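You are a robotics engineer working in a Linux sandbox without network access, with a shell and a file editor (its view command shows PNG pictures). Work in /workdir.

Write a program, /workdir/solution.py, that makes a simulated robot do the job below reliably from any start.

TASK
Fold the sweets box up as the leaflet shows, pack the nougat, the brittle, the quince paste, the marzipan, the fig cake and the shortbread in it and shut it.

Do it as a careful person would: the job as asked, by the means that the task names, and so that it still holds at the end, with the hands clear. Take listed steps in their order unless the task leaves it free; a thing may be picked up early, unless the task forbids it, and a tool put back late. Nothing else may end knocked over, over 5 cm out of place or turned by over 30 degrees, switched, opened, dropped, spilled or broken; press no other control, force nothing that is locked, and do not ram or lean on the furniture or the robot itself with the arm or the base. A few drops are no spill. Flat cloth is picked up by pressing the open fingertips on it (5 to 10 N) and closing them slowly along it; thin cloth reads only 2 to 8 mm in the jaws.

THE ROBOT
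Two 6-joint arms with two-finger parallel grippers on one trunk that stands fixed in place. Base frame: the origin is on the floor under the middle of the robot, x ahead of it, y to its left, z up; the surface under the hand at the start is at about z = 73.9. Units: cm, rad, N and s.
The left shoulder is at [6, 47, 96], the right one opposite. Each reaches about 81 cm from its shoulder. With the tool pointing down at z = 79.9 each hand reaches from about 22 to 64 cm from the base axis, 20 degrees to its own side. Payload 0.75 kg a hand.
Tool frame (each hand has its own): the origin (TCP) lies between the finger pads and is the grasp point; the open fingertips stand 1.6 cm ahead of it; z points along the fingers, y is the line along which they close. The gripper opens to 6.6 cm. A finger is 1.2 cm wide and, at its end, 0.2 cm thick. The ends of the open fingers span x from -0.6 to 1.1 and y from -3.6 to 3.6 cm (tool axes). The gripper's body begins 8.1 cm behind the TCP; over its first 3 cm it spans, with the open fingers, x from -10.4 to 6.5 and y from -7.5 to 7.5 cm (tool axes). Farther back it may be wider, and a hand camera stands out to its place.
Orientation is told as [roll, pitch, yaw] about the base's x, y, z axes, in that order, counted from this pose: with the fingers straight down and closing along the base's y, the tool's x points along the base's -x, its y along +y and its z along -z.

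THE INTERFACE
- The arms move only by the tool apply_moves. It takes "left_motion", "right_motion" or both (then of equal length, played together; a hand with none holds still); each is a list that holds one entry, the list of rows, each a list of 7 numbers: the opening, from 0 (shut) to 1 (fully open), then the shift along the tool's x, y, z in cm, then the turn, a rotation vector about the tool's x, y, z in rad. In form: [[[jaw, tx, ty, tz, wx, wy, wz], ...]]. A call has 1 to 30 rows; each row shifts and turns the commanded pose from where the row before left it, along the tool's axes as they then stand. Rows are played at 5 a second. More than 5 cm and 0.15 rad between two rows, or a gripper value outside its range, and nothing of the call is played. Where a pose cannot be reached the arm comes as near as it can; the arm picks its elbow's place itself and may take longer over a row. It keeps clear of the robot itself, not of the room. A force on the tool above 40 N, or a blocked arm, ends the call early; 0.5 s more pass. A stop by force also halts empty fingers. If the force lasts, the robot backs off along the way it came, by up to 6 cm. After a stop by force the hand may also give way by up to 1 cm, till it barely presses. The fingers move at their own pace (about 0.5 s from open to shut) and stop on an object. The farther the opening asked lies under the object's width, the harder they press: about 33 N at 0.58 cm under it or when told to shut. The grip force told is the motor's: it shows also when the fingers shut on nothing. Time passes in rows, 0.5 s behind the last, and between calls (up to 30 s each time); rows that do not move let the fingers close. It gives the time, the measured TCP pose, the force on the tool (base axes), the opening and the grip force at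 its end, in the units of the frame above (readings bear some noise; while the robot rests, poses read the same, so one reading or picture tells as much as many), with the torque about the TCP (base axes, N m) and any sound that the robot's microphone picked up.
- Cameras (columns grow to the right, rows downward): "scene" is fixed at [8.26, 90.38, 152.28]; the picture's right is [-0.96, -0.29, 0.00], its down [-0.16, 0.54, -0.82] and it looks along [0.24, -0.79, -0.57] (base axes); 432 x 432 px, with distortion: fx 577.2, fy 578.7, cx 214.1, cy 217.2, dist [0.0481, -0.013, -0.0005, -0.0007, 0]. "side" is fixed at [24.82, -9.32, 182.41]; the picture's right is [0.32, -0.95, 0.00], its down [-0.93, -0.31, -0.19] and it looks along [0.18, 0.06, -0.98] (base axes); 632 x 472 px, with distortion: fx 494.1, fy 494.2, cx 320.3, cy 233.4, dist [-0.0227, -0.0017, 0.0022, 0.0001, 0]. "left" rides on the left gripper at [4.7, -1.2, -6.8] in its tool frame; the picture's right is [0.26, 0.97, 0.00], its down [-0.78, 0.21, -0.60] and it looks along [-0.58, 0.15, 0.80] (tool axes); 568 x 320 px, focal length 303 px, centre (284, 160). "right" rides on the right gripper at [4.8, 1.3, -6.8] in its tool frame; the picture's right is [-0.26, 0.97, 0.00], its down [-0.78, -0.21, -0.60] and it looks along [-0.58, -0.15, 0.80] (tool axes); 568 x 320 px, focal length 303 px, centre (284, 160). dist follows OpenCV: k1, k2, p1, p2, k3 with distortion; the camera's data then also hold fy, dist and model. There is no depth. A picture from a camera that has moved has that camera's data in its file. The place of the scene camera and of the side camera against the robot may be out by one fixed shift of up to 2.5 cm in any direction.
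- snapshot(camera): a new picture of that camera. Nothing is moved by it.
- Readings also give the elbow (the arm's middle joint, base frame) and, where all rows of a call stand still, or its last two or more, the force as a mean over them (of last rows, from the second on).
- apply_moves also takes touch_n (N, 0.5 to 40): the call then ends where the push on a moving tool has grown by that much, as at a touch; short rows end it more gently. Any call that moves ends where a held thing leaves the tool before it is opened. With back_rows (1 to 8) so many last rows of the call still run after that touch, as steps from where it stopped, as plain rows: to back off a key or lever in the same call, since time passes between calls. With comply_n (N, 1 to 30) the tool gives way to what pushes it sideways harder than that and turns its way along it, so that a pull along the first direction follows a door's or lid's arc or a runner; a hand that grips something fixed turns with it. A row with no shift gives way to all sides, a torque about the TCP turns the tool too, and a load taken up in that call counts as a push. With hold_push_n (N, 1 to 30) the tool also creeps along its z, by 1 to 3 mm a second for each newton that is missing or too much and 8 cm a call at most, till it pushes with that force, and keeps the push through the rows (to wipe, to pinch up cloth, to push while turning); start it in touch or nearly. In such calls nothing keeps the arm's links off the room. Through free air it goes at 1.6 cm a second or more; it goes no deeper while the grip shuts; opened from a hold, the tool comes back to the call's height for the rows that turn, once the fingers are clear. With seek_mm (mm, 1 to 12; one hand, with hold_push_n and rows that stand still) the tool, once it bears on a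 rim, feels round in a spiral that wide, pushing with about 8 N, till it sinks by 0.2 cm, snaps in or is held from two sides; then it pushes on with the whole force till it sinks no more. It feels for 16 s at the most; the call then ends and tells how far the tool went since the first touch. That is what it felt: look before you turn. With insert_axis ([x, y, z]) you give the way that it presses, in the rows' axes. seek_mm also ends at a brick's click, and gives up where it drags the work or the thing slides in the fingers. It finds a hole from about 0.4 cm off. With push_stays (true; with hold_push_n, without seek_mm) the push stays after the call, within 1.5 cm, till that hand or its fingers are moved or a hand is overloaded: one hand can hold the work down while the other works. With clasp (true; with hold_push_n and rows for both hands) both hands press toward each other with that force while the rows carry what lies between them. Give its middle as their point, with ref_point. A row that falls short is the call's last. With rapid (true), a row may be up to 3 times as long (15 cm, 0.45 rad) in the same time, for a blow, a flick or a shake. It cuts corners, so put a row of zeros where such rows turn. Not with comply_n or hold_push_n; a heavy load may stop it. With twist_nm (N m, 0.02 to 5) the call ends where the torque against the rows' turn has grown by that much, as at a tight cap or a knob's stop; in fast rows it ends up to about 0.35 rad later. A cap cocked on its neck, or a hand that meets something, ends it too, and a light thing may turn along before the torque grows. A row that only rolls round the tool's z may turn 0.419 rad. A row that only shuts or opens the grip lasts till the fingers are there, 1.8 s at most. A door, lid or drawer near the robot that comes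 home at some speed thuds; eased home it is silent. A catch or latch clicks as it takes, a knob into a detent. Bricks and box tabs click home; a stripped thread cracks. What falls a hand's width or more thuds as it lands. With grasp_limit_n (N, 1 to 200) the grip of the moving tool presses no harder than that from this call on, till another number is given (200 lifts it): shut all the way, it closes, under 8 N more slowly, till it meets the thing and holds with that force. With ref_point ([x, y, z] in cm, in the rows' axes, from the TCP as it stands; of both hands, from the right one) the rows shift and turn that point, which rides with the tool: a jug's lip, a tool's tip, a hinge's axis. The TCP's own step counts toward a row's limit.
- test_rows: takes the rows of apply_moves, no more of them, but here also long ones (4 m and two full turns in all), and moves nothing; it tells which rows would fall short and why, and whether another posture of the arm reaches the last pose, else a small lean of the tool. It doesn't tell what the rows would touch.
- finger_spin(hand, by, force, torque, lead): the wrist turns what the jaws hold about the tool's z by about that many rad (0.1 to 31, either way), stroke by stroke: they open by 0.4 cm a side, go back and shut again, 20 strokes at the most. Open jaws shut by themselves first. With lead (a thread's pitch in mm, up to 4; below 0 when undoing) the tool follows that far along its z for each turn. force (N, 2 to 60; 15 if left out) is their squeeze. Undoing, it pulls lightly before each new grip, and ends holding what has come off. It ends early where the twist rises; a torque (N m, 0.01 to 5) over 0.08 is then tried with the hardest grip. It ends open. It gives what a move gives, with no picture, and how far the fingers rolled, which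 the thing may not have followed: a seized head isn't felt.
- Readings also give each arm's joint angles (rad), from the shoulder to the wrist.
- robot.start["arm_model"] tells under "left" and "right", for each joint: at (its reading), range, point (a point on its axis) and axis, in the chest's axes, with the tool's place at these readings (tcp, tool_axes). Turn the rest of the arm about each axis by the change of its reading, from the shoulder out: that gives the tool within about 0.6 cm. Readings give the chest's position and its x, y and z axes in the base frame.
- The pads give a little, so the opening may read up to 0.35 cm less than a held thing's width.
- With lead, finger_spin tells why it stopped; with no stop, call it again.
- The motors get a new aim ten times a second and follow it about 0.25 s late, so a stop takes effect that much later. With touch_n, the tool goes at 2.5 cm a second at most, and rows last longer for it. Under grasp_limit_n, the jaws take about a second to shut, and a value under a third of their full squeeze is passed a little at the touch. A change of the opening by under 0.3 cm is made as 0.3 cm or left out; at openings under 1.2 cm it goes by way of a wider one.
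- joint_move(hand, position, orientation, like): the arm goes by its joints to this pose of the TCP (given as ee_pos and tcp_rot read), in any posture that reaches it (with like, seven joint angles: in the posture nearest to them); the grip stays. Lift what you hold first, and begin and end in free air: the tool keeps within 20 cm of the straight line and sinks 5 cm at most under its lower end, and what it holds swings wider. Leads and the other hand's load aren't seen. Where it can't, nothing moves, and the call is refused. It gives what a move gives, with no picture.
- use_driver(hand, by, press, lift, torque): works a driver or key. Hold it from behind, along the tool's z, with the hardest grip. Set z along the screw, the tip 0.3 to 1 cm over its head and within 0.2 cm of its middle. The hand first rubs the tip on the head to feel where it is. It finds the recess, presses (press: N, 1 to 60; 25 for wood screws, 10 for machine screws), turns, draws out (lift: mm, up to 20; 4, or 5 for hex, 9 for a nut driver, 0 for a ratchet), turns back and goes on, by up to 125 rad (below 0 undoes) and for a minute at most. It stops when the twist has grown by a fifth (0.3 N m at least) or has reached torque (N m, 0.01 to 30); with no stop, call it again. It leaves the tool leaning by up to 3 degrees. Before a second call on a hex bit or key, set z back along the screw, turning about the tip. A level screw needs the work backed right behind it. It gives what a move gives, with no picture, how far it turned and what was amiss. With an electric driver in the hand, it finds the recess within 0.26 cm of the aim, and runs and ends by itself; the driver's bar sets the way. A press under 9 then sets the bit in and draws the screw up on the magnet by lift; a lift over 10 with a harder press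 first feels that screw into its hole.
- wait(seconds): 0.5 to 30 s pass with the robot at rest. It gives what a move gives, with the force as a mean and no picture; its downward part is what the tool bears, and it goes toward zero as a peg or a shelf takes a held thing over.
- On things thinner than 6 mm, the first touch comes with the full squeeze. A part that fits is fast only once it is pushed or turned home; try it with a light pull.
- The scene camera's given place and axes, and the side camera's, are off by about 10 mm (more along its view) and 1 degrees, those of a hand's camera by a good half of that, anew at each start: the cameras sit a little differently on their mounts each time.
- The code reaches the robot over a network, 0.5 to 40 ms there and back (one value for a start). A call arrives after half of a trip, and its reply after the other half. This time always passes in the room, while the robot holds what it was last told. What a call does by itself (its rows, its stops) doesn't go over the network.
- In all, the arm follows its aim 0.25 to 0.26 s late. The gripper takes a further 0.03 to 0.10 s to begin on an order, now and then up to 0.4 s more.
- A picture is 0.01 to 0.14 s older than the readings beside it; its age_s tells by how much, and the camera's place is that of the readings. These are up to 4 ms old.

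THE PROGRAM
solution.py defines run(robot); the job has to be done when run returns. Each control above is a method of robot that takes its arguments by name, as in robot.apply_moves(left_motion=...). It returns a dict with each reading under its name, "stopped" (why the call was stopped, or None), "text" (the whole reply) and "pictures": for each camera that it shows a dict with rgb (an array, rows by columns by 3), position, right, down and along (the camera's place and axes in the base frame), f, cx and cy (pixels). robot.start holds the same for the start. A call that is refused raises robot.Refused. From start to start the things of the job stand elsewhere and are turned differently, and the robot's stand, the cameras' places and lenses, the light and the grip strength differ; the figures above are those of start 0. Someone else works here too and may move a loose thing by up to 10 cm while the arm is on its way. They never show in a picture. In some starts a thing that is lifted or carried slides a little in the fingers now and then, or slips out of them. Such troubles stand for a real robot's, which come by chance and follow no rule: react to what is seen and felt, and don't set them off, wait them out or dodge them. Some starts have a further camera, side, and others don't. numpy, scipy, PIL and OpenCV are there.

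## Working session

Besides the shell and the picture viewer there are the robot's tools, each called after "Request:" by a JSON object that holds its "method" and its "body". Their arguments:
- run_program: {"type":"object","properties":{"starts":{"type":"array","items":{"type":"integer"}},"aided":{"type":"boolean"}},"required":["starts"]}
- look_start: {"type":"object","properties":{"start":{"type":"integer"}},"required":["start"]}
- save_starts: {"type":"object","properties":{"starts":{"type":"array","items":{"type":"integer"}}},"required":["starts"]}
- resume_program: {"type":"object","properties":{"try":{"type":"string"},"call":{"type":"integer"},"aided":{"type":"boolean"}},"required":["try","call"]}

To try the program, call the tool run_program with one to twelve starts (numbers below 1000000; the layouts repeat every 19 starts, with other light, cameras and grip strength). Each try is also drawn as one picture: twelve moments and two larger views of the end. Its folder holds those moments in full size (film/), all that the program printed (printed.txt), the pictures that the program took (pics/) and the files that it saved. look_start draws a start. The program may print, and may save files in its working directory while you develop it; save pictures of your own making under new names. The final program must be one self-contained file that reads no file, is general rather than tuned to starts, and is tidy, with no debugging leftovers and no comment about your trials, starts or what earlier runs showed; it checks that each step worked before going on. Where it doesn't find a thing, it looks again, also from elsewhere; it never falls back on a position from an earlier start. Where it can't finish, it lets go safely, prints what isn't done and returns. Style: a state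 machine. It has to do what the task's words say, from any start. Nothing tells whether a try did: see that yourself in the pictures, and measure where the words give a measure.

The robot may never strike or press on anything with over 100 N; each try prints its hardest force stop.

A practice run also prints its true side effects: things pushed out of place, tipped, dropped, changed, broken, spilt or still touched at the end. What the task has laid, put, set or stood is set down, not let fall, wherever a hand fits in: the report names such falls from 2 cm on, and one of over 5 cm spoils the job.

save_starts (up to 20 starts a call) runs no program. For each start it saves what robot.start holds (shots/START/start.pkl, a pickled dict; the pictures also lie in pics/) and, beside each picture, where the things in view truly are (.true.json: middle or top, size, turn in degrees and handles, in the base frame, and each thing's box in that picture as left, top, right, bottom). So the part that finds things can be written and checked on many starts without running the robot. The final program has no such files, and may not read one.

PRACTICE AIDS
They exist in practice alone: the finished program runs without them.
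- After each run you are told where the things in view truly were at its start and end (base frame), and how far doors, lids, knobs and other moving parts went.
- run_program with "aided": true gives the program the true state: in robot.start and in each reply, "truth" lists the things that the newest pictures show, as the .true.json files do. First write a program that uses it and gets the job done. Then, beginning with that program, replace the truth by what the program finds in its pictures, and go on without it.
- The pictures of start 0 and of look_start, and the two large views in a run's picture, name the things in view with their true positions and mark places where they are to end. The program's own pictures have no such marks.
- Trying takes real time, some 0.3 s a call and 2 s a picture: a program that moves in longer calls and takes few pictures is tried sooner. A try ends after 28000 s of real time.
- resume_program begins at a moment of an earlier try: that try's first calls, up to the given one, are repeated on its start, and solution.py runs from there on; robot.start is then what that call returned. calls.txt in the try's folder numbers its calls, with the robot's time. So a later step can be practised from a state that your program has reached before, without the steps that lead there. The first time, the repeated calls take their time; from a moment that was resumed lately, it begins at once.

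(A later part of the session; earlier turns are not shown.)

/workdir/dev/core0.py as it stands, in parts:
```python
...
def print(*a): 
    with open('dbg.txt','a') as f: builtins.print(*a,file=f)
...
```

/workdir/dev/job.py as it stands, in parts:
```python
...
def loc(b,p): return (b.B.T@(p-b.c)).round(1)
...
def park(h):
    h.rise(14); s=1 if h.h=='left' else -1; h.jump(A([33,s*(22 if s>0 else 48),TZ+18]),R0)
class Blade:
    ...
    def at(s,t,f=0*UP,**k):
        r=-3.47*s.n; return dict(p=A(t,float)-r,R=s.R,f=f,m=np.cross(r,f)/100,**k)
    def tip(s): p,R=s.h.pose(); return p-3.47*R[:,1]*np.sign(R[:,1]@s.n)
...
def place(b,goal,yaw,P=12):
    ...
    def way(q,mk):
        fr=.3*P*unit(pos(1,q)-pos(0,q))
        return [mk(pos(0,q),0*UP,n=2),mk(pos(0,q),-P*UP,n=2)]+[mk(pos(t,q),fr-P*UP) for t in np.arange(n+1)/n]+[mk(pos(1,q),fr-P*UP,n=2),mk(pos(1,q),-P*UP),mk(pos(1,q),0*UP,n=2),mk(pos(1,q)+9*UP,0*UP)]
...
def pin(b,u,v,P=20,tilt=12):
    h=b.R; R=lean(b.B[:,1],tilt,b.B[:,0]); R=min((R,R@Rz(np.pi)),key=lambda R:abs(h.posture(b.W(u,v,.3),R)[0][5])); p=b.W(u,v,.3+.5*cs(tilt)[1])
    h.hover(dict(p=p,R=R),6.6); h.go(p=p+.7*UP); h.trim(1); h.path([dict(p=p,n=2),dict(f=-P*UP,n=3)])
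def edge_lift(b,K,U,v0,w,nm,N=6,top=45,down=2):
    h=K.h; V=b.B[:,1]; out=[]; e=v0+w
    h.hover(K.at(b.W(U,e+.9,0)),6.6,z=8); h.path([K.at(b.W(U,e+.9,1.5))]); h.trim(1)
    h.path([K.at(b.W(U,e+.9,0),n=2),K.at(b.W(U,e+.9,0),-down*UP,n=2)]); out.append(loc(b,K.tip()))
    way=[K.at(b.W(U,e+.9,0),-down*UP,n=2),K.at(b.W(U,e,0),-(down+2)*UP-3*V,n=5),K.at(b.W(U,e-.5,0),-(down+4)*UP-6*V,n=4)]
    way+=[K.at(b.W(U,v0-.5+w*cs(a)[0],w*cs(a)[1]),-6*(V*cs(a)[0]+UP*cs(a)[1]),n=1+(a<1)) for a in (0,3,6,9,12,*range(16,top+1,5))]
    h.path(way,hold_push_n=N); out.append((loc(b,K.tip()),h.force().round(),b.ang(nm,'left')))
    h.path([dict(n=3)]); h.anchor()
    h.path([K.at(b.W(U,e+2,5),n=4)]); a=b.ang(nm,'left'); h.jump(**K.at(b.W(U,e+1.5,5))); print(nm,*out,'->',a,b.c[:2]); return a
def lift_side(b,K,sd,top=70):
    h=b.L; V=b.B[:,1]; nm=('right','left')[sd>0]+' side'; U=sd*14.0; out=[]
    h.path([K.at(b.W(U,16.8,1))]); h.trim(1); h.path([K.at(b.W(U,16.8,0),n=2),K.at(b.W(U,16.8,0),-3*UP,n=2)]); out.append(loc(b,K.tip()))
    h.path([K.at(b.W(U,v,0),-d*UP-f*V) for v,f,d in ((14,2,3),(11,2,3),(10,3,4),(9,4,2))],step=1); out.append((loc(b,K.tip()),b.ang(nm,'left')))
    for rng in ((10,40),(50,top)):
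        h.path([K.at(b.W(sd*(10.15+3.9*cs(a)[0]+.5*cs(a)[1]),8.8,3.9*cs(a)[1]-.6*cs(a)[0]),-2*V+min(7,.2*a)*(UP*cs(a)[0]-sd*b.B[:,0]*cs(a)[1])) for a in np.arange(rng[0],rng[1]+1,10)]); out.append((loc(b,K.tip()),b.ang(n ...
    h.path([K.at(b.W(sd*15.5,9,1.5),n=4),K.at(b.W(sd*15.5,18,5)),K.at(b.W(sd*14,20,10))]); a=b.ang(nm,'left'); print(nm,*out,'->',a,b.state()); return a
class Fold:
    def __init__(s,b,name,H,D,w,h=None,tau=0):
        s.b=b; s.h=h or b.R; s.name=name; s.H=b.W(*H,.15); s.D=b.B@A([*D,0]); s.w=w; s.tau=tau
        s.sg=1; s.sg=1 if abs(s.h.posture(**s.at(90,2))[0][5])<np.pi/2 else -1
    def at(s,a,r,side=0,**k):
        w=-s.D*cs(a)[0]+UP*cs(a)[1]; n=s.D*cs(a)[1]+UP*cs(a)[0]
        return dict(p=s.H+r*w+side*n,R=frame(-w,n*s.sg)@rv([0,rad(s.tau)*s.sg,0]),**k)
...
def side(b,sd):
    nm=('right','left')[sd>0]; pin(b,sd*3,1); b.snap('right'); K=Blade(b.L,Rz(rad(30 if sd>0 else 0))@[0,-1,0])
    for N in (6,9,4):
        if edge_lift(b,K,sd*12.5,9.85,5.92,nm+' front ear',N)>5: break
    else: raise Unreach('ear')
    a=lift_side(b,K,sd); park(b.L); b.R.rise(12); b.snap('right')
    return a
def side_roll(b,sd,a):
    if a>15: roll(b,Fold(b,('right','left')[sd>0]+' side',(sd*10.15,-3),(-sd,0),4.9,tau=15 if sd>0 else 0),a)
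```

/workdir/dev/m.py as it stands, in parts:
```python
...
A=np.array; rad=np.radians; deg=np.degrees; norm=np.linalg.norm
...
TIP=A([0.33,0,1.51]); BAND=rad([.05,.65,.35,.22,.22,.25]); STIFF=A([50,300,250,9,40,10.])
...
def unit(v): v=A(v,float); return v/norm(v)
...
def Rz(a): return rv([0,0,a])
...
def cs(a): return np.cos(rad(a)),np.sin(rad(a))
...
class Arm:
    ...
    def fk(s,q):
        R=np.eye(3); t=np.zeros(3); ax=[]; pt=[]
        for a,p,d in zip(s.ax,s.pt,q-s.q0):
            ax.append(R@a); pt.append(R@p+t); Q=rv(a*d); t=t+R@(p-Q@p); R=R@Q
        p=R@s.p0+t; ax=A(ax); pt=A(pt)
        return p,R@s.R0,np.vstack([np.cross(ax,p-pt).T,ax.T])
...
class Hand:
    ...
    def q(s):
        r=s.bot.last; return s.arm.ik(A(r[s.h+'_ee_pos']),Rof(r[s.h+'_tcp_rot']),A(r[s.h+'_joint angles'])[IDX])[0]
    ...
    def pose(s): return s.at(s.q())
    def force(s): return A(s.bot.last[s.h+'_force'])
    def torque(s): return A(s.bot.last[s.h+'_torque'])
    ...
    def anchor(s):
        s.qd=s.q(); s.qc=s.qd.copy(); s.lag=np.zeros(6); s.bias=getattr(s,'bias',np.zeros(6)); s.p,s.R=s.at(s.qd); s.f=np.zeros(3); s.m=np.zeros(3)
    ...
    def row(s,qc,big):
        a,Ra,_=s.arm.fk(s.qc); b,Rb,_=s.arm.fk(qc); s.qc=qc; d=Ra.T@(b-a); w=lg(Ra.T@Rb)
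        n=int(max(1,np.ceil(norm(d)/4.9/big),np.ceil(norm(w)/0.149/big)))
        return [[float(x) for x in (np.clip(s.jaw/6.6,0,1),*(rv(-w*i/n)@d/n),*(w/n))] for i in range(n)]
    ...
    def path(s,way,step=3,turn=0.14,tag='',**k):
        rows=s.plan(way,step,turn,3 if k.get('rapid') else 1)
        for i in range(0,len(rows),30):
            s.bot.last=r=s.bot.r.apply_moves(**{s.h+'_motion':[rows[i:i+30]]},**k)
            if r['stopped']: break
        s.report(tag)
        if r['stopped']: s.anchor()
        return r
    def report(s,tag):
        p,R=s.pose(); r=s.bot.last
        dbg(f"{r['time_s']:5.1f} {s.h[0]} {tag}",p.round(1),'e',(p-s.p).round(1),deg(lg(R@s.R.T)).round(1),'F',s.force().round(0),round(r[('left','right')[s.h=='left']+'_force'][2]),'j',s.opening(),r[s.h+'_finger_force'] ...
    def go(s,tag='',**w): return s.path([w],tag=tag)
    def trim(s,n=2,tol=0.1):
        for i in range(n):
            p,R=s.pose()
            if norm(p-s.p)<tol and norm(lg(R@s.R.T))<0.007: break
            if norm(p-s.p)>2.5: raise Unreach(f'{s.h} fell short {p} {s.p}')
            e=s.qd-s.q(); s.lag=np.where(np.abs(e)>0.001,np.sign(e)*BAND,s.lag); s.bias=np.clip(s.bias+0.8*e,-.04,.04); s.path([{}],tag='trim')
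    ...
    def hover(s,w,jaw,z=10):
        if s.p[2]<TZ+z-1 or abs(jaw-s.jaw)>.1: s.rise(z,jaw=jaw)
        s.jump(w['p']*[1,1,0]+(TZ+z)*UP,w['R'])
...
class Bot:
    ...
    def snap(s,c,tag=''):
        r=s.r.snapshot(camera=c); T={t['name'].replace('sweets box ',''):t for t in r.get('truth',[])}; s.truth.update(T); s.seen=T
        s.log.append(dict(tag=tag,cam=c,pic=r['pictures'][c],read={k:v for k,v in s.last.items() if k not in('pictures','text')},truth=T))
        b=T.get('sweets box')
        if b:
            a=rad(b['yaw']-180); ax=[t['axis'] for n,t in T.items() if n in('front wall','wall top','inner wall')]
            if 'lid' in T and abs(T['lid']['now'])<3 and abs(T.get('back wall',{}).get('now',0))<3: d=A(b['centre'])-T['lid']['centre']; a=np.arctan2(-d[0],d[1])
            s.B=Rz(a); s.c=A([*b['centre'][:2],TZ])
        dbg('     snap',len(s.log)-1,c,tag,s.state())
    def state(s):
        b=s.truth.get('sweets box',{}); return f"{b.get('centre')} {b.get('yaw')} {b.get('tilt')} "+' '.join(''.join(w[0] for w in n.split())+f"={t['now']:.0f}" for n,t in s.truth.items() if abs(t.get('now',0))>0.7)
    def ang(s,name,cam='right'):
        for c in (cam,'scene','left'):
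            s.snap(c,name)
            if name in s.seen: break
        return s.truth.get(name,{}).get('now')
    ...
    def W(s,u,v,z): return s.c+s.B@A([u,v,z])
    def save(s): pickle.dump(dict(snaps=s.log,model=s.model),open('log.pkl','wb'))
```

```bash
cd /workdir; grep -v trim runs/041_start17/dbg.txt | sed -n 8,14p | cut -c1-260; cat > solution.py <<'E'
import sys; sys.path.insert(0,'/workdir/dev')
from job import *
def trial(b,K,U,nm,N,fw):
    h=K.h; V=b.B[:,1]; out=[]; e=15.77; down=2
    h.path([K.at(b.W(U,e+.9,1.5))]); h.trim(1)
    h.path([K.at(b.W(U,e+.9,0),n=2),K.at(b.W(U,e+.9,0),-down*UP,n=2)]); print('trial',N,fw,loc(b,K.tip()))
    h.path([K.at(b.W(U,e,0),-down*UP-2*V,n=2),K.at(b.W(U,e,0),-(down+.8*N)*UP-N*V,n=3)]); print(' ',loc(b,K.tip()),h.force().round()); b.snap('left','push')
    for z in (.3,.7,1.1,1.5,2,2.5):
        h.path([K.at(b.W(U,e-fw*z,z),-N*V,n=2)]); a=b.ang(nm,'left'); print(' ',z,loc(b,K.tip()),h.force().round(),a)
        if a>9 or (a<.5 and loc(b,K.tip())[2]>.9): break
    h.path([K.at(b.W(U,e+1.5,2),n=3)]); print('->',b.ang(nm,'left'),b.c[:2])
def run(robot):
    b=Bot(robot,17); b.snap('scene'); b.snap('right')
    try:
        pin(b,3,1); b.snap('right'); K=Blade(b.L,Rz(rad(30))@[0,-1,0]); b.L.hover(K.at(b.W(12.5,16.5,0)),6.6,z=8)
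        for N,d in((11,0),(11,.4),(7,.8)): trial(b,K,12.5,'left front ear',N,d)
    finally: b.snap('scene'); b.save()
E
```

```text
 22.7 l jump [45.6 -4.6 80.4] e [-0.4  0.4 -1.5] [ 1.3  0.9 -0.3] F [-2.  3.  3.] 29 j 6.59 0.2
 23.6 l  [45.5 -4.4 76.7] e [-0.4  0.6 -1.4] [ 1.9  1.  -0.2] F [-1.  3.  4.] 29 j 6.59 0.1
 25.7 l  [46.2 -5.1 77. ] e [ 0.2 -0.1  0.4] [-0.8 -0.6 -0. ] F [-3.  6. 12.] 30 j 6.53 0.1
 30.9 l  [45.1 -9.3 80.3] e [-1.3 -1.5 -0.1] [-0.2  1.  -1. ] F [-3.  3.  3.] 29 j 6.59 0.0
     snap 3 left left front ear [34.9, -21.3, 74.0] -172.0 0 
 32.0 l  [45.  -9.3 80.3] e [-1.3 -1.5 -0.1] [-0.2  0.9 -1.1] F [-3.  2.  2.] 30 j 6.59 0.2
 33.4 l  [45.9 -4.4 81.6] e [-0.  -0.5  0. ] [-0.8 -0.3 -0.7] F [ 4. -4. -5.] 30 j 6.59 0.0
```

Request:
{"method": "resume_program", "body": {"try": "040_start17", "call": 12, "aided": true}}

```text
start 17: the program ran to its end; ended at 52 s after 53 calls; force stops 1, the hardest at 40 N; side effects: sweets box is still touched; picture: runs/042_start17/film.png
truly, at the start (base frame, cm): sweets box middle [41.2, -15.1, 74.0], turned -179.0 degrees; nougat middle [28.4, 10.8, 74.8], turned 5.0 degrees; sweets box inside top [41.2, -15.3, 74.2], turned -179.0 degrees; brittle middle [29.3, 21.3, 74.8], turned -24.0 degrees; quince paste middle [39.0, 9.9, 74.8], turned -4.0 degrees; marzipan middle [40.4, 23.0, 74.8], turned -30.0 degrees; fig cake middle [56.7, 9.2, 74.8], turned 20.0 degrees; shortbread middle [48.5, 11.5, 74.8], turned 36.0 degrees; sweets box inner wall middle [40.9, 3.0, 74.0], turned to 0.0 degrees (shut 90.0, open 0.0); sweets box right side middle [28.6, -15.4, 74.0], turned to 0.0 degrees (shut 90.0, open 0.0); sweets box wall top middle [40.9, 0.3, 74.0], turned to -0.0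 degrees (shut 90.0, open 0.0); sweets box right front ear middle [28.4, -2.6, 74.0], turned to -0.0 degrees (shut 90.0, open 0.0); sweets box front wall middle [41.0, -2.5, 74.0], turned to -0.0 degrees (shut 90.0, open 0.0); sweets box right back ear middle [28.8, -27.9, 74.0], turned to 0.0 degrees (shut 90.0, open 0.0); sweets box back wall middle [41.4, -27.8, 74.0], turned to -0.0 degrees (shut 90.0, open 0.0); sweets box left side middle [53.8, -14.9, 74.0], turned to 0.0 degrees (shut 90.0, open 0.0)
truly, at the end (base frame, cm): sweets box middle [34.6, -23.8, 74.0], turned -178.0 degrees; nougat middle [28.4, 10.8, 74.8], turned 5.0 degrees; sweets box inside top [34.6, -24.0, 74.2], turned -178.0 degrees; brittle middle [29.3, 21.3, 74.8], turned -24.0 degrees; quince paste middle [39.0, 9.9, 74.8], turned -4.0 degrees; marzipan middle [40.4, 23.0, 74.8], turned -30.0 degrees; fig cake middle [56.7, 9.2, 74.8], turned 20.0 degrees; shortbread middle [48.5, 11.5, 74.8], turned 36.0 degrees; sweets box left front ear middle [46.7, -10.6, 74.1], turned to -0.0 degrees (shut 90.0, open 0.0); sweets box left side middle [47.2, -23.3, 74.1], turned to 0.1 degrees (shut 90.0, open 0.0); sweets box front wall middle [34.1, -11.2, 74.1], turned to 0.1 degrees (shut 90.0, open 0.0); sweets box wall top middle [34.0, -8.4, 74.1], turned to -0.1 degrees (shut 90.0, open 0.0); sweets box inner wall middle [33.8, -5.7, 74.1], turned to 0.1 degrees (shut 90.0, open 0.0); sweets box back wall middle [35.1, -36.5, 74.1], turned to 0.0 degrees (shut 90.0, open 0.0); sweets box right side middle [22.0, -24.4, 74.1], turned to 0.0 degrees (shut 90.0, open 0.0); sweets box left back ear middle [47.7, -35.9, 74.1], turned to 0.0 degrees (shut 90.0, open 0.0)
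truly, parts that move: sweets box inner wall turns from 90 (shut) to 0 (open) degrees: 0 at the start, 0 to 0.1 on the way, 0.1 at the end; sweets box right side turns from 90 (shut) to 0 (open) degrees: 0 at the start, 0 to 0 on the way, 0 at the end; sweets box wall top turns from 90 (shut) to 0 (open) degrees: -0 at the start, -0.1 to 0.2 on the way, -0.1 at the end; sweets box right front ear turns from 90 (shut) to 0 (open) degrees: -0 at the start, -0 to -0 on the way, -0 at the end; sweets box front wall turns from 90 (shut) to 0 (open) degrees: -0 at the start, -0 to 0.1 on the way, 0.1 at the end; sweets box right back ear turns from 90 (shut) to 0 (open) degrees: 0 at the start, 0 to 0 on the way, 0 at the end; sweets box back wall turns from 90 (shut) to 0 (open) degrees: -0 at the start, -0 to -0 on the way, 0 at the end; sweets box left side turns from 90 (shut) to 0 (open) degrees: 0 at the start, 0 to 0.1 on the way, 0.1 at the end
trial 11 0 [12.6 16.7  0.3]
  [12.7 15.8  0.3] [-1. 16. 20.]
  0.3 [11.8 15.5  0.3] [ 2. 10. -0.] 0.4
  0.7 [11.4 15.6  0.4] [ 1. 11.  1.] 0.4
  1.1 [11.4 15.5  0.8] [-1. 12.  2.] 4.1
  1.5 [ 8.  13.2  1.3] [ 0. -2. -3.] -0.0
-> -0.0 [ 34.9 -21.6]
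trial 11 0.4 [12.7 16.5  0.4]
  [12.5 15.4  0.2] [ 0. 12. 15.]
  0.3 [12.5 15.5  0.3] [ 0. 13.  5.] 0.3
  0.7 [12.3 15.5  0.3] [ 1. 11. -0.] 0.8
  1.1 [12.  15.7  0.4] [ 1. 11. -0.] 1.8
  1.5 [10.9 15.4  0.9] [ 2. -0. -1.] -0.0
  2 [ 9.2 12.2  3.2] [-2.  1.  0.] -0.0
-> -0.0 [ 35.1 -22. ]
trial 7 0.8 [12.6 16.4  0.3]
  [11.  14.6  0.2] [1. 2. 8.]
  0.3 [ 9.9 14.5  0.9] [-4.  2.  4.] -0.0
  0.7 [ 9.8 13.   1.4] [-4.  4.  3.] -0.0
-> -0.0 [ 34.6 -23.8]
```

```bash
cd /workdir
cat > solution.py <<'E'
import sys; sys.path.insert(0,'/workdir/dev')
from job import *
def trial(b,K,U,nm,N,lat,fw):
    h=K.h; V=b.B[:,1]; out=[]; e=15.77; down=2
    r=unit((b.W(U,e,0)-h.arm.pt[1])*[1,1,0]); t=np.cross(UP,r); F=N*r+lat*(-V@t)/(-V@r)*t
    h.path([K.at(b.W(U,e+.9,1.5))]); h.trim(1)
    h.path([K.at(b.W(U,e+.9,0),n=2),K.at(b.W(U,e+.9,0),-down*UP,n=2)]); print('trial',N,lat,fw,loc(b,K.tip()))
    h.path([K.at(b.W(U,e,0),-down*UP-2*V,n=2),K.at(b.W(U,e,0),-(down+.5*N)*UP+.7*F,n=3)]); print(' ',loc(b,K.tip()),h.force().round()); b.snap('left','push')
    for z in (.3,.8,1.3,1.8,2.3):
        h.path([K.at(b.W(U,e-fw*z,z),F,n=2)]); a=b.ang(nm,'left'); print(' ',z,loc(b,K.tip()),h.force().round(),a)
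        if a>8 or (a<.5 and loc(b,K.tip())[2]>.9): break
    h.path([K.at(b.W(U,e+1.5,2),n=3)]); print('->',b.ang(nm,'left'),b.c[:2])
def run(robot):
    b=Bot(robot,17); b.snap('scene'); b.snap('right')
    try:
        pin(b,3,1); b.snap('right'); K=Blade(b.L,Rz(rad(30))@[0,-1,0]); b.L.hover(K.at(b.W(12.5,16.5,0)),6.6,z=8)
        for N,l,d in((14,5,.2),(10,3,.2),(14,3,.2),(17,6,0)): trial(b,K,12.6,'left front ear',N,l,d)
    finally: b.snap('scene'); b.save()
E
```

```text
(no output)
```

Request:
{"method": "resume_program", "body": {"try": "040_start17", "call": 12, "aided": true}}

```text
start 17: the program ran to its end; ended at 58 s after 60 calls; force stops 0; side effects: sweets box is still touched; picture: runs/043_start17/film.png
truly, at the start (base frame, cm): sweets box middle [41.2, -15.1, 74.0], turned -179.0 degrees; nougat middle [28.4, 10.8, 74.8], turned 5.0 degrees; sweets box inside top [41.2, -15.3, 74.2], turned -179.0 degrees; brittle middle [29.3, 21.3, 74.8], turned -24.0 degrees; quince paste middle [39.0, 9.9, 74.8], turned -4.0 degrees; marzipan middle [40.4, 23.0, 74.8], turned -30.0 degrees; fig cake middle [56.7, 9.2, 74.8], turned 20.0 degrees; shortbread middle [48.5, 11.5, 74.8], turned 36.0 degrees; sweets box inner wall middle [40.9, 3.0, 74.0], turned to 0.0 degrees (shut 90.0, open 0.0); sweets box right side middle [28.6, -15.4, 74.0], turned to 0.0 degrees (shut 90.0, open 0.0); sweets box wall top middle [40.9, 0.3, 74.0], turned to -0.0 degrees (shut 90.0, open 0.0); sweets box right front ear middle [28.4, -2.6, 74.0], turned to -0.0 degrees (shut 90.0, open 0.0); sweets box front wall middle [41.0, -2.5, 74.0], turned to -0.0 degrees (shut 90.0, open 0.0); sweets box right back ear middle [28.8, -27.9, 74.0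], turned to 0.0 degrees (shut 90.0, open 0.0); sweets box back wall middle [41.4, -27.8, 74.0], turned to -0.0 degrees (shut 90.0, open 0.0); sweets box left side middle [53.8, -14.9, 74.0], turned to 0.0 degrees (shut 90.0, open 0.0)
truly, at the end (base frame, cm): sweets box middle [34.9, -21.4, 74.0], turned -172.0 degrees; nougat middle [28.4, 10.8, 74.8], turned 5.0 degrees; sweets box inside top [34.9, -21.6, 74.2], turned -172.0 degrees; brittle middle [29.3, 21.3, 74.8], turned -24.0 degrees; quince paste middle [39.0, 9.9, 74.8], turned -4.0 degrees; marzipan middle [40.4, 23.0, 74.8], turned -30.0 degrees; fig cake middle [56.7, 9.2, 74.8], turned 20.0 degrees; shortbread middle [48.5, 11.5, 74.8], turned 36.0 degrees; sweets box left front ear middle [45.7, -7.1, 74.1], turned to -0.0 degrees (shut 90.0, open 0.0); sweets box left side middle [47.4, -19.7, 74.1], turned to 0.0 degrees (shut 90.0, open 0.0); sweets box front wall middle [33.2, -8.9, 74.1], turned to 0.0 degrees (shut 90.0, open 0.0); sweets box inner wall middle [32.5, -3.4, 74.1], turned to -0.0 degrees (shut 90.0, open 0.0); sweets box wall top middle [32.9, -6.1, 74.1], turned to 0.2 degrees (shut 90.0, open 0.0); sweets box back wall middle [36.5, -33.9, 74.0], turned to 0.0 degrees (shut 90.0, open 0.0); sweets box right side middle [22.4, -23.1, 74.1], turned to 0.0 degrees (shut 90.0, open 0.0); sweets box left back ear middle [49.0, -32.2, 74.1], turned to 0.0 degrees (shut 90.0, open 0.0)
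truly, parts that move: sweets box inner wall turns from 90 (shut) to 0 (open) degrees: 0 at the start, 0 to 0 on the way, -0 at the end; sweets box right side turns from 90 (shut) to 0 (open) degrees: 0 at the start, 0 to 0 on the way, 0 at the end; sweets box wall top turns from 90 (shut) to 0 (open) degrees: -0 at the start, -0 to 0.2 on the way, 0.2 at the end; sweets box right front ear turns from 90 (shut) to 0 (open) degrees: -0 at the start, -0 to -0 on the way, -0 at the end; sweets box front wall turns from 90 (shut) to 0 (open) degrees: -0 at the start, -0 to -0 on the way, 0 at the end; sweets box right back ear turns from 90 (shut) to 0 (open) degrees: 0 at the start, 0 to 0 on the way, 0 at the end; sweets box back wall turns from 90 (shut) to 0 (open) degrees: -0 at the start, -0 to -0 on the way, 0 at the end; sweets box left side turns from 90 (shut) to 0 (open) degrees: 0 at the start, 0 to 0 on the way, 0 at the end
trial 14 5 0.2 [12.7 16.5  0.3]
  [12.9 15.7  0.3] [-5. 11. 16.]
  0.3 [12.9 15.5  0.6] [-1.  8.  0.] 1.6
  0.8 [12.8 15.5  0.7] [-0.  7. -1.] 2.5
  1.3 [10.7 13.9  1.4] [ 1. -1. -4.] -0.0
-> -0.0 [ 34.9 -21.3]
trial 10 3 0.2 [12.9 16.5  0.4]
  [13.  15.6  0.3] [-4.  7. 12.]
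  0.3 [13.1 15.5  0.6] [-0.  7.  0.] 1.2
  0.8 [12.9 15.5  0.5] [ 1.  5. -2.] 1.4
  1.3 [11.3 14.3  1.4] [ 0. -2. -2.] 0.1
-> 0.1 [ 34.9 -21.3]
trial 14 3 0.2 [12.7 16.5  0.4]
  [12.8 15.6  0.3] [-4.  5. 10.]
  0.3 [13.1 15.5  0.6] [ 0.  5. -1.] 1.8
  0.8 [11.6 14.2  1.5] [ 0. -1. -4.] -0.0
-> -0.0 [ 34.9 -21.3]
trial 17 6 0 [12.6 16.4  0.4]
  [12.6 15.5  0.3] [-3.  8. 12.]
  0.3 [12.4 15.5  0.4] [ 2.  7. -3.] 0.3
  0.8 [12.5 15.5  0.7] [ 2.  6. -5.] 3.6
  1.3 [12.5 15.5  1.2] [ 0.  8. -0.] 8.8
-> -0.0 [ 34.9 -21.4]
```

```bash
cd /workdir
python3 - <<'E'
s=open('dev/job.py').read()
old=s[s.index("def edge_lift"):s.index("def lift_side")]
new='''def edge_lift(b,K,U,v0,w,nm,N=22,top=40,lat=7):
    h=K.h; V=b.B[:,1]; out=[]; e=v0+w
    r=unit((b.W(U,e,0)-h.arm.pt[1])*[1,1,0]); t=np.cross(UP,r); side=lat*(-V@t)/(-V@r)*t
    h.hover(K.at(b.W(U,e+.9,0)),6.6,z=8); h.path([K.at(b.W(U,e+.9,1.5))]); h.trim(1)
    h.path([K.at(b.W(U,e+.9,0),n=2),K.at(b.W(U,e+.9,0),-2*UP,n=2)]); out.append(loc(b,K.tip()))
    h.path([K.at(b.W(U,e,0),-2*UP-2*V,n=2),K.at(b.W(U,e,0),-9*UP+11*r+.6*side,n=3)]); out.append((loc(b,K.tip()),h.force().round()))
    for rng in ((0,15),(20,top)):
        h.path([K.at(b.W(U,v0+w*cs(a)[0],w*cs(a)[1]),(N-.3*a)*(r*cs(a)[0]-UP*cs(a)[1])+side*(1-a/80),n=3 if a==0 else 1) for a in np.arange(rng[0],rng[1]+1,5)]); out.append((loc(b,K.tip()),h.force().round(),b.ang(nm,'left')))
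    h.path([K.at(b.W(U,e+1.7,3),n=4)]); a=b.ang(nm,'left'); print(nm,*out,'->',a,b.c[:2]); return a
'''
s=s.replace(old,new).replace("for N in (6,9,4):","for N in (22,26,22):").replace("fr=.3*P*unit","fr=.42*P*unit")
open('dev/job.py','w').write(s)
E
cat > solution.py <<'E'
import sys; sys.path.insert(0,'/workdir/dev')
from job import *
def run(robot):
    b=Bot(robot,17 if abs(robot.start['right_ee_pos'][0]-pickle.load(open('/workdir/shots/17/start.pkl','rb'))['right_ee_pos'][0])<.2 else 14); b.snap('scene'); b.snap('right')
    try:
        place(b,(33,-24),18); a=side(b,1)
        place(b,(44,-22),0); park(b.L); side_roll(b,1,a); side_roll(b,-1,side(b,-1))
    except Unreach as e: print('FAIL',e)
    finally: b.snap('scene'); b.save()
E
```

```text
(no output)
```

Request:
{"method": "run_program", "body": {"starts": [17], "aided": true}}

```text
start 17: the program ran to its end; ended at 55 s after 54 calls; force stops 1, the hardest at 40 N; side effects: sweets box is still touched; picture: runs/044_start17/film.png
truly, at the start (base frame, cm): sweets box middle [41.2, -15.1, 74.0], turned -179.0 degrees; nougat middle [28.4, 10.8, 74.8], turned 5.0 degrees; sweets box inside top [41.2, -15.3, 74.2], turned -179.0 degrees; brittle middle [29.3, 21.3, 74.8], turned -24.0 degrees; quince paste middle [39.0, 9.9, 74.8], turned -4.0 degrees; marzipan middle [40.4, 23.0, 74.8], turned -30.0 degrees; fig cake middle [56.7, 9.2, 74.8], turned 20.0 degrees; shortbread middle [48.5, 11.5, 74.8], turned 36.0 degrees; sweets box inner wall middle [40.9, 3.0, 74.0], turned to 0.0 degrees (shut 90.0, open 0.0); sweets box right side middle [28.6, -15.4, 74.0], turned to 0.0 degrees (shut 90.0, open 0.0); sweets box wall top middle [40.9, 0.3, 74.0], turned to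 -0.0 degrees (shut 90.0, open 0.0); sweets box right front ear middle [28.4, -2.6, 74.0], turned to -0.0 degrees (shut 90.0, open 0.0); sweets box front wall middle [41.0, -2.5, 74.0], turned to -0.0 degrees (shut 90.0, open 0.0); sweets box right back ear middle [28.8, -27.9, 74.0], turned to 0.0 degrees (shut 90.0, open 0.0); sweets box back wall middle [41.4, -27.8, 74.0], turned to -0.0 degrees (shut 90.0, open 0.0); sweets box left side middle [53.8, -14.9, 74.0], turned to 0.0 degrees (shut 90.0, open 0.0)
truly, at the end (base frame, cm): sweets box middle [34.8, -24.7, 74.0], turned -169.0 degrees; nougat middle [28.4, 10.8, 74.8], turned 5.0 degrees; sweets box inside top [34.9, -24.9, 74.2], turned -169.0 degrees; brittle middle [29.3, 21.3, 74.8], turned -24.0 degrees; quince paste middle [39.0, 9.9, 74.8], turned -4.0 degrees; marzipan middle [40.4, 23.0, 74.8], turned -30.0 degrees; fig cake middle [56.7, 9.2, 74.8], turned 20.0 degrees; shortbread middle [48.5, 11.5, 74.8], turned 36.0 degrees; sweets box left front ear middle [44.9, -9.9, 74.1], turned to -0.0 degrees (shut 90.0, open 0.0); sweets box left side middle [47.2, -22.4, 74.1], turned to 0.0 degrees (shut 90.0, open 0.0); sweets box front wall middle [32.5, -12.3, 74.1], turned to 0.0 degrees (shut 90.0, open 0.0); sweets box wall top middle [32.0, -9.5, 74.1], turned to -0.0 degrees (shut 90.0, open 0.0); sweets box inner wall middle [31.5, -6.8, 74.1], turned to 0.0 degrees (shut 90.0, open 0.0); sweets box back wall middle [37.1, -37.1, 74.0], turned to -0.0 degrees (shut 90.0, open 0.0); sweets box right side middle [22.4, -27.0, 74.1], turned to 0.0 degrees (shut 90.0, open 0.0); sweets box left back ear middle [49.5, -34.7, 74.1], turned to 0.0 degrees (shut 90.0, open 0.0)
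truly, parts that move: sweets box inner wall turns from 90 (shut) to 0 (open) degrees: 0 at the start, 0 to 0 on the way, 0 at the end; sweets box right side turns from 90 (shut) to 0 (open) degrees: 0 at the start, 0 to 0 on the way, 0 at the end; sweets box wall top turns from 90 (shut) to 0 (open) degrees: -0 at the start, -0 to 0.2 on the way, -0 at the end; sweets box right front ear turns from 90 (shut) to 0 (open) degrees: -0 at the start, -0 to -0 on the way, 0 at the end; sweets box front wall turns from 90 (shut) to 0 (open) degrees: -0 at the start, -0 to 0.1 on the way, 0 at the end; sweets box right back ear turns from 90 (shut) to 0 (open) degrees: 0 at the start, 0 to 0 on the way, 0 at the end; sweets box back wall turns from 90 (shut) to 0 (open) degrees: -0 at the start, -0 to -0 on the way, -0 at the end; sweets box left side turns from 90 (shut) to 0 (open) degrees: 0 at the start, 0 to 0 on the way, 0 at the end
place [34.7, -23.7, 74.1] -167.0 0 
left front ear [12.6 16.8  0.4] (array([12.9, 16.2,  0.4]), array([ 1., -2., -1.])) (array([11.1, 13.5,  3.4]), array([ 2., -3., -6.]), 0.0) (array([11. , 13.7,  3.9]), array([-0., -1., -2.]), 0.0) -> 0.0 [ 34.7 -23.7]
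left front ear [12.7 16.5  0.5] (array([12.9, 15.4,  0.5]), array([-2.,  8., 13.])) (array([10.9, 13.6,  2.1]), array([ 2., -4., -6.]), 0.4) (array([11.1, 13.8,  3.8]), array([-4.,  2.,  2.]), 0.4) -> 0.4 [ 34.8 -24.2]
left front ear [12.7 16.7  0.4] (array([12.9, 15.6,  0.4]), array([-2., 10., 14.])) (array([10.7, 13.9,  1.9]), array([ 2., -3., -6.]), -0.0) (array([11.1, 13.7,  4. ]), array([-4.,  3.,  3.]), -0.0) -> -0.0 [ 34.8 -24.7]
FAIL ear
```

```bash
cd /workdir; python3 - <<'E'
s=open('dev/job.py').read()
old=s[s.index("def edge_lift"):s.index("def lift_side")]
new='''def edge_lift(b,K,U,v0,w,nm,N=22,top=40,lat=7,at=(0,0)):
    h=K.h; V=b.B[:,1]; out=[]; e=v0+w
    r=unit((b.W(U,e,0)-h.arm.pt[1])*[1,1,0]); t=np.cross(UP,r); side=lat*(-V@t)/(-V@r)*t
    h.hover(K.at(b.W(U,e+1,0)),6.6,z=8); pp=pin(b,*at,0); h.path([K.at(b.W(U,e+1,1.5))]); h.trim(1)
    h.path([K.at(b.W(U,e+1,0),n=2),K.at(b.W(U,e+1,0),-1*UP,n=2)]); K.z=z=K.tip()[2]-TZ; out.append(loc(b,K.tip()))
    h.path([K.at(b.W(U,e-.4,z),-4*UP-2*V,n=4)]); b.R.path([dict(p=pp,n=2),dict(f=-20*UP,n=3)]); b.snap('left'); out.append((loc(b,K.tip()),h.force().round()))
    c=K.tip(); c[2]=TZ+z; h.path([K.at(c,-8*UP+11*r+.6*side,n=3)]); out.append((loc(b,K.tip()),h.force().round()))
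    for rng in ((0,15),(20,top)):
        h.path([K.at(c+w*(cs(a)[0]-1)*V+w*cs(a)[1]*UP,(N-.3*a)*(r*cs(a)[0]-UP*cs(a)[1])+side*(1-a/80),n=3 if a==0 else 1) for a in np.arange(rng[0],rng[1]+1,5)]); out.append((loc(b,K.tip()),h.force().round(),b.ang(nm,'left')))
    h.path([K.at(b.W(U,e+1.7,3),n=4)]); a=b.ang(nm,'left'); print(nm,*out,'->',a,b.c[:2]); return a
'''
s=s.replace(old,new)
s=s.replace("h.trim(1); h.path([dict(p=p,n=2),dict(f=-P*UP,n=3)])","h.trim(1)\n    if P: h.path([dict(p=p,n=2),dict(f=-P*UP,n=3)])\n    return p")
s=s.replace("pin(b,sd*3,1); b.snap('right'); K=","K=").replace("' front ear',N)>5","' front ear',N,at=(sd*3,1))>5")
s=s.replace("def lift_side(b,K,sd,top=70):\n    h=b.L;","def lift_side(b,K,sd,top=70):\n    b.c=b.c+K.z*UP; h=b.L;")
s=s.replace("""    h.path([K.at(b.W(U,v,0),-d*UP""","""    h.path([K.at(b.W(U,v,0),-d*UP""")
open('dev/job.py','w').write(s)
s=open('dev/m.py').read()
s=s.replace("s.c=A([*b['centre'][:2],TZ])","s.c=A([*b['centre'][:2],TZ])")
open('dev/m.py','w').write(s)
s=open('dev/job.py').read()
old=s[s.index("def lift_side"):s.index("class Fold")]
new='''def lift_side(b,K,sd,top=70):
    h=b.L; V=b.B[:,1]; nm=('right','left')[sd>0]+' side'; U=sd*14.0; out=[]; c,B=b.c+K.z*UP,b.B; W=lambda *p:c+B@p
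    r=unit((W(U,10,0)-h.arm.pt[1])*[1,1,0])
    h.path([K.at(W(U,16.8,1))]); h.trim(1); h.path([K.at(W(U,16.8,0),n=2),K.at(W(U,16.8,0),-2*UP,n=2)]); out.append(loc(b,K.tip()))
    h.path([K.at(W(U,v,0),-d*UP+f*r) for v,f,d in ((14,1,2),(11,1,2),(10,3,2),(9,5,0))],step=1); out.append((loc(b,K.tip()),h.force().round(),b.ang(nm,'left')))
    for rng in ((10,40),(50,top)):
        h.path([K.at(W(sd*(10.15+3.9*cs(a)[0]+.5*cs(a)[1]),8.8,3.9*cs(a)[1]-.6*cs(a)[0]),3*r+min(7,.2*a)*(UP*cs(a)[0]-.5*sd*B[:,0]*cs(a)[1])) for a in np.arange(rng[0],rng[1]+1,10)]); out.append((loc(b,K.tip()),h.force().round(),b.ang(nm,'left')))
    h.path([K.at(W(sd*15.5,9,1.5),n=4),K.at(W(sd*15.5,18,5)),K.at(W(sd*14,20,10))]); a=b.ang(nm,'left'); print(nm,*out,'->',a,b.state()); return a
'''
s=s.replace(old,new)
open('dev/job.py','w').write(s)
s=open('solution.py').read()
s=s.replace("place(b,(33,-24),18); a=side","a=side").replace("b=Bot(robot,17 if abs(robot.start['right_ee_pos'][0]-pickle.load(open('/workdir/shots/17/start.pkl','rb'))['right_ee_pos'][0])<.2 else 14)","b=Bot(robot,17)")
open('solution.py','w').write(s)
E
sed -n 9,13p runs/044_start17/calls.txt
```

```text
9 13.2 s apply_moves
10 14.6 s apply_moves
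11 14.6 s snapshot
12 14.7 s snapshot
13 15.4 s apply_moves
```

Request:
{"method": "resume_program", "body": {"try": "044_start17", "call": 12, "aided": true}}

```text
start 17: the program ran to its end; ended at 71 s after 59 calls; force stops 0; side effects: sweets box is still touched; picture: runs/045_start17/film.png
truly, at the start (base frame, cm): sweets box middle [41.2, -15.1, 74.0], turned -179.0 degrees; nougat middle [28.4, 10.8, 74.8], turned 5.0 degrees; sweets box inside top [41.2, -15.3, 74.2], turned -179.0 degrees; brittle middle [29.3, 21.3, 74.8], turned -24.0 degrees; quince paste middle [39.0, 9.9, 74.8], turned -4.0 degrees; marzipan middle [40.4, 23.0, 74.8], turned -30.0 degrees; fig cake middle [56.7, 9.2, 74.8], turned 20.0 degrees; shortbread middle [48.5, 11.5, 74.8], turned 36.0 degrees; sweets box inner wall middle [40.9, 3.0, 74.0], turned to 0.0 degrees (shut 90.0, open 0.0); sweets box right side middle [28.6, -15.4, 74.0], turned to 0.0 degrees (shut 90.0, open 0.0); sweets box wall top middle [40.9, 0.3, 74.0], turned to -0.0 degrees (shut 90.0, open 0.0); sweets box right front ear middle [28.4, -2.6, 74.0], turned to -0.0 degrees (shut 90.0, open 0.0); sweets box front wall middle [41.0, -2.5, 74.0], turned to -0.0 degrees (shut 90.0, open 0.0); sweets box right back ear middle [28.8, -27.9, 74.0], turned to 0.0 degrees (shut 90.0, open 0.0); sweets box back wall middle [41.4, -27.8, 74.0], turned to -0.0 degrees (shut 90.0, open 0.0); sweets box left side middle [53.8, -14.9, 74.0], turned to 0.0 degrees (shut 90.0, open 0.0)
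truly, at the end (base frame, cm): sweets box middle [34.5, -24.3, 74.0], turned -167.0 degrees; nougat middle [28.4, 10.8, 74.8], turned 5.0 degrees; sweets box inside top [34.6, -24.5, 74.2], turned -167.0 degrees; brittle middle [29.3, 21.3, 74.8], turned -24.0 degrees; quince paste middle [39.0, 9.9, 74.8], turned -4.0 degrees; marzipan middle [40.4, 23.0, 74.8], turned -30.0 degrees; fig cake middle [56.7, 9.2, 74.8], turned 20.0 degrees; shortbread middle [48.5, 11.5, 74.8], turned 36.0 degrees; sweets box left front ear middle [43.9, -9.0, 74.1], turned to 0.1 degrees (shut 90.0, open 0.0); sweets box left side middle [46.8, -21.4, 74.1], turned to 0.0 degrees (shut 90.0, open 0.0); sweets box front wall middle [31.7, -12.0, 74.1], turned to 0.0 degrees (shut 90.0, open 0.0); sweets box inner wall middle [30.4, -6.6, 74.1], turned to -0.0 degrees (shut 90.0, open 0.0); sweets box wall top middle [31.1, -9.3, 74.1], turned to 0.2 degrees (shut 90.0, open 0.0); sweets box back wall middle [37.4, -36.6, 74.0], turned to 0.0 degrees (shut 90.0, open 0.0); sweets box right side middle [22.2, -27.1, 74.1], turned to 0.0 degrees (shut 90.0, open 0.0); sweets box left back ear middle [49.6, -33.7, 74.1], turned to 0.0 degrees (shut 90.0, open 0.0)
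truly, parts that move: sweets box inner wall turns from 90 (shut) to 0 (open) degrees: 0 at the start, 0 to 0 on the way, -0 at the end; sweets box right side turns from 90 (shut) to 0 (open) degrees: 0 at the start, 0 to 0 on the way, 0 at the end; sweets box wall top turns from 90 (shut) to 0 (open) degrees: -0 at the start, -0 to 0.2 on the way, 0.2 at the end; sweets box right front ear turns from 90 (shut) to 0 (open) degrees: -0 at the start, -0 to -0 on the way, 0 at the end; sweets box front wall turns from 90 (shut) to 0 (open) degrees: -0 at the start, -0 to -0 on the way, 0 at the end; sweets box right back ear turns from 90 (shut) to 0 (open) degrees: 0 at the start, 0 to 0 on the way, 0 at the end; sweets box back wall turns from 90 (shut) to 0 (open) degrees: -0 at the start, -0 to -0 on the way, 0 at the end; sweets box left side turns from 90 (shut) to 0 (open) degrees: 0 at the start, 0 to 0 on the way, 0 at the end
left front ear [12.8 16.7  0.4] (array([13. , 15.7,  0.4]), array([-4., 10., 15.])) (array([12.9, 15.6,  0.3]), array([-5., 10., 15.])) (array([12.8, 15.5,  0.6]), array([ 0.,  2., -3.]), 2.7) (array([11.4, 14.6,  2. ]), array([-0., -1., -3.]), 0.3) -> 0.3 [ 34.7 -23.7]
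left front ear [12.7 16.9  0.5] (array([13.1, 15.8,  0.4]), array([-3.,  8., 12.])) (array([13. , 15.9,  0.3]), array([0., 3., 8.])) (array([11.2, 14.3,  2.1]), array([ 2., -0., -3.]), -0.0) (array([11.4, 14.4,  2.8]), array([-1.,  0., -2.]), -0.0) -> -0.0 [ 34.6 -23.9]
left front ear [12.6 16.6  0.4] (array([13.3, 15.3,  0.4]), array([-2.,  6., 10.])) (array([13.2, 15.1,  0.4]), array([-4.,  9., 10.])) (array([11.4, 13.8,  1.9]), array([ 1., -1., -3.]), 0.1) (array([11.5, 14.1,  2.9]), array([-0., -1., -3.]), 0.1) -> 0.1 [ 34.5 -24.3]
FAIL ear
```

```bash
cd /workdir
python3 - <<'E'
s=open('dev/m.py').read()
s=s.replace("""    def go(s,tag""","""    def tau(s):
        J=s.arm.fk(s.q())[2]; return J[:3].T@s.force()/100+J[3:].T@s.torque()
    def joints(s,qs,tag='',**k):
        s.bot.last=r=s.bot.r.apply_moves(**{s.h+'_motion':[sum((s.row(q,1) for q in qs),[])]},**k); s.report(tag)
        if r['stopped']: s.anchor()
        return r
    def go(s,tag""")
open('dev/m.py','w').write(s)
s=open('dev/job.py').read()
old=s[s.index("    c=K.tip(); c[2]=TZ+z;"):s.index("def lift_side")]
new='''    q=h.q(); J=h.arm.fk(q)[2]; F=N*r+side; tq=J[:3].T@F/100+J[3:].T@np.cross(K.tip()-h.pose()[0]+K.R@TIP,F)/100
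    q1=q+h.bias+tq/STIFF+np.sign(tq)*BAND; S=np.eye(6)[1]; q0=h.qc; tt=lambda:(-h.tau()/tq*N)[[2,4]].round()
    h.joints([q0+(q1+.04*S-q0)*t for t in (.33,.66,1)]); out.append((loc(b,K.tip()),h.force().round(),tt()))
    for d0,d1 in ((.04,0),(0,-.025),(-.025,-.05),(-.05,-.07),(-.07,-.09)):
        h.joints([q1+d*S for d in np.linspace(d0,d1,4)[1:]]); t=loc(b,K.tip()); out.append((t,tt(),b.ang(nm,'left')))
        if t[2]-z>w*cs(top)[1]: break
    h.path([K.at(b.W(U,e+1.7,3),n=4)]); a=b.ang(nm,'left'); print(nm,*out,'->',a,b.c[:2]); return a
'''
s=s.replace(old,new).replace("N=22,top=40,lat=7","N=22,top=30,lat=6").replace("for N in (22,26,22):","for N in (10,14,7):")
open('dev/job.py','w').write(s)
E
```

```text
(no output)
```

Request:
{"method": "resume_program", "body": {"try": "044_start17", "call": 12, "aided": true}}

```text
start 17: the program ran to its end; ended at 72 s after 67 calls; force stops 0; side effects: sweets box is still touched; picture: runs/046_start17/film.png
truly, at the start (base frame, cm): sweets box middle [41.2, -15.1, 74.0], turned -179.0 degrees; nougat middle [28.4, 10.8, 74.8], turned 5.0 degrees; sweets box inside top [41.2, -15.3, 74.2], turned -179.0 degrees; brittle middle [29.3, 21.3, 74.8], turned -24.0 degrees; quince paste middle [39.0, 9.9, 74.8], turned -4.0 degrees; marzipan middle [40.4, 23.0, 74.8], turned -30.0 degrees; fig cake middle [56.7, 9.2, 74.8], turned 20.0 degrees; shortbread middle [48.5, 11.5, 74.8], turned 36.0 degrees; sweets box inner wall middle [40.9, 3.0, 74.0], turned to 0.0 degrees (shut 90.0, open 0.0); sweets box right side middle [28.6, -15.4, 74.0], turned to 0.0 degrees (shut 90.0, open 0.0); sweets box wall top middle [40.9, 0.3, 74.0], turned to -0.0 degrees (shut 90.0, open 0.0); sweets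 box right front ear middle [28.4, -2.6, 74.0], turned to -0.0 degrees (shut 90.0, open 0.0); sweets box front wall middle [41.0, -2.5, 74.0], turned to -0.0 degrees (shut 90.0, open 0.0); sweets box right back ear middle [28.8, -27.9, 74.0], turned to 0.0 degrees (shut 90.0, open 0.0); sweets box back wall middle [41.4, -27.8, 74.0], turned to -0.0 degrees (shut 90.0, open 0.0); sweets box left side middle [53.8, -14.9, 74.0], turned to 0.0 degrees (shut 90.0, open 0.0)
truly, at the end (base frame, cm): sweets box middle [34.5, -24.3, 74.0], turned -167.0 degrees; nougat middle [28.4, 10.8, 74.8], turned 5.0 degrees; sweets box inside top [34.6, -24.4, 74.2], turned -167.0 degrees; brittle middle [29.3, 21.3, 74.8], turned -24.0 degrees; quince paste middle [39.0, 9.9, 74.8], turned -4.0 degrees; marzipan middle [40.4, 23.0, 74.8], turned -30.0 degrees; fig cake middle [56.7, 9.2, 74.8], turned 20.0 degrees; shortbread middle [48.5, 11.5, 74.8], turned 36.0 degrees; sweets box left front ear middle [44.1, -9.1, 74.1], turned to 0.5 degrees (shut 90.0, open 0.0); sweets box left side middle [46.9, -21.5, 74.1], turned to 0.0 degrees (shut 90.0, open 0.0); sweets box front wall middle [31.8, -11.9, 74.1], turned to 0.0 degrees (shut 90.0, open 0.0); sweets box inner wall middle [30.6, -6.5, 74.1], turned to -0.0 degrees (shut 90.0, open 0.0); sweets box wall top middle [31.2, -9.2, 74.1], turned to 0.2 degrees (shut 90.0, open 0.0); sweets box back wall middle [37.3, -36.6, 74.0], turned to 0.0 degrees (shut 90.0, open 0.0); sweets box right side middle [22.2, -27.0, 74.1], turned to 0.0 degrees (shut 90.0, open 0.0); sweets box left back ear middle [49.6, -33.8, 74.1], turned to 0.0 degrees (shut 90.0, open 0.0)
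truly, parts that move: sweets box inner wall turns from 90 (shut) to 0 (open) degrees: 0 at the start, 0 to 0 on the way, -0 at the end; sweets box right side turns from 90 (shut) to 0 (open) degrees: 0 at the start, 0 to 0 on the way, 0 at the end; sweets box wall top turns from 90 (shut) to 0 (open) degrees: -0 at the start, -0 to 0.2 on the way, 0.2 at the end; sweets box right front ear turns from 90 (shut) to 0 (open) degrees: -0 at the start, -0 to -0 on the way, -0 at the end; sweets box front wall turns from 90 (shut) to 0 (open) degrees: -0 at the start, -0 to -0 on the way, 0 at the end; sweets box right back ear turns from 90 (shut) to 0 (open) degrees: 0 at the start, 0 to 0 on the way, 0 at the end; sweets box back wall turns from 90 (shut) to 0 (open) degrees: -0 at the start, -0 to -0 on the way, 0 at the end; sweets box left side turns from 90 (shut) to 0 (open) degrees: 0 at the start, 0 to 0 on the way, 0 at the end
left front ear [12.5 16.7  0.4] (array([12.8, 15.4,  0.5]), array([-4., 10., 15.])) (array([12.8, 15.3,  0.4]), array([-3., 12., 14.]), array([-3., 11.])) (array([12.9, 15.1,  0.6]), array([ 8., 15.]), 1.2) (array([12.7, 15.3,  0.9]), array([ 9., 11.]), 4.4) (array([10.6, 13.5,  3.4]), array([1., 2.]), 0.5) -> 0.5 [ 34.8 -23.8]
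left front ear [12.6 16.8  0.4] (array([13. , 15.8,  0.4]), array([-2.,  6.,  8.])) (array([12.4, 15.3,  0.4]), array([-3.,  8.,  7.]), array([ 1., 14.])) (array([12.4, 15.4,  0.5]), array([ 7., 20.]), 0.7) (array([10.8, 13.8,  2.5]), array([1., 3.]), 0.2) (array([11.1, 13.6,  4. ]), array([2., 1.]), 0.2) -> 0.2 [ 34.7 -24.1]
left front ear [12.5 17.1  0.3] (array([13.1, 15.7,  0.2]), array([-4.,  8., 13.])) (array([13. , 15.5,  0.2]), array([-3.,  9., 12.]), array([  -4., 1177.])) (array([12.8, 15.5,  0.2]), array([  4., 451.]), 0.2) (array([12.7, 15.5,  0.5]), array([   9., -774.]), 2.6) (array([11.2, 14.2,  2.8]), array([   2., -883.]), 0.5) (array([11.4, 13.9,  4.2]), array([ 2., 41.]), 0.5) -> 0.5 [ 34.5 -24.3]
FAIL ear
```

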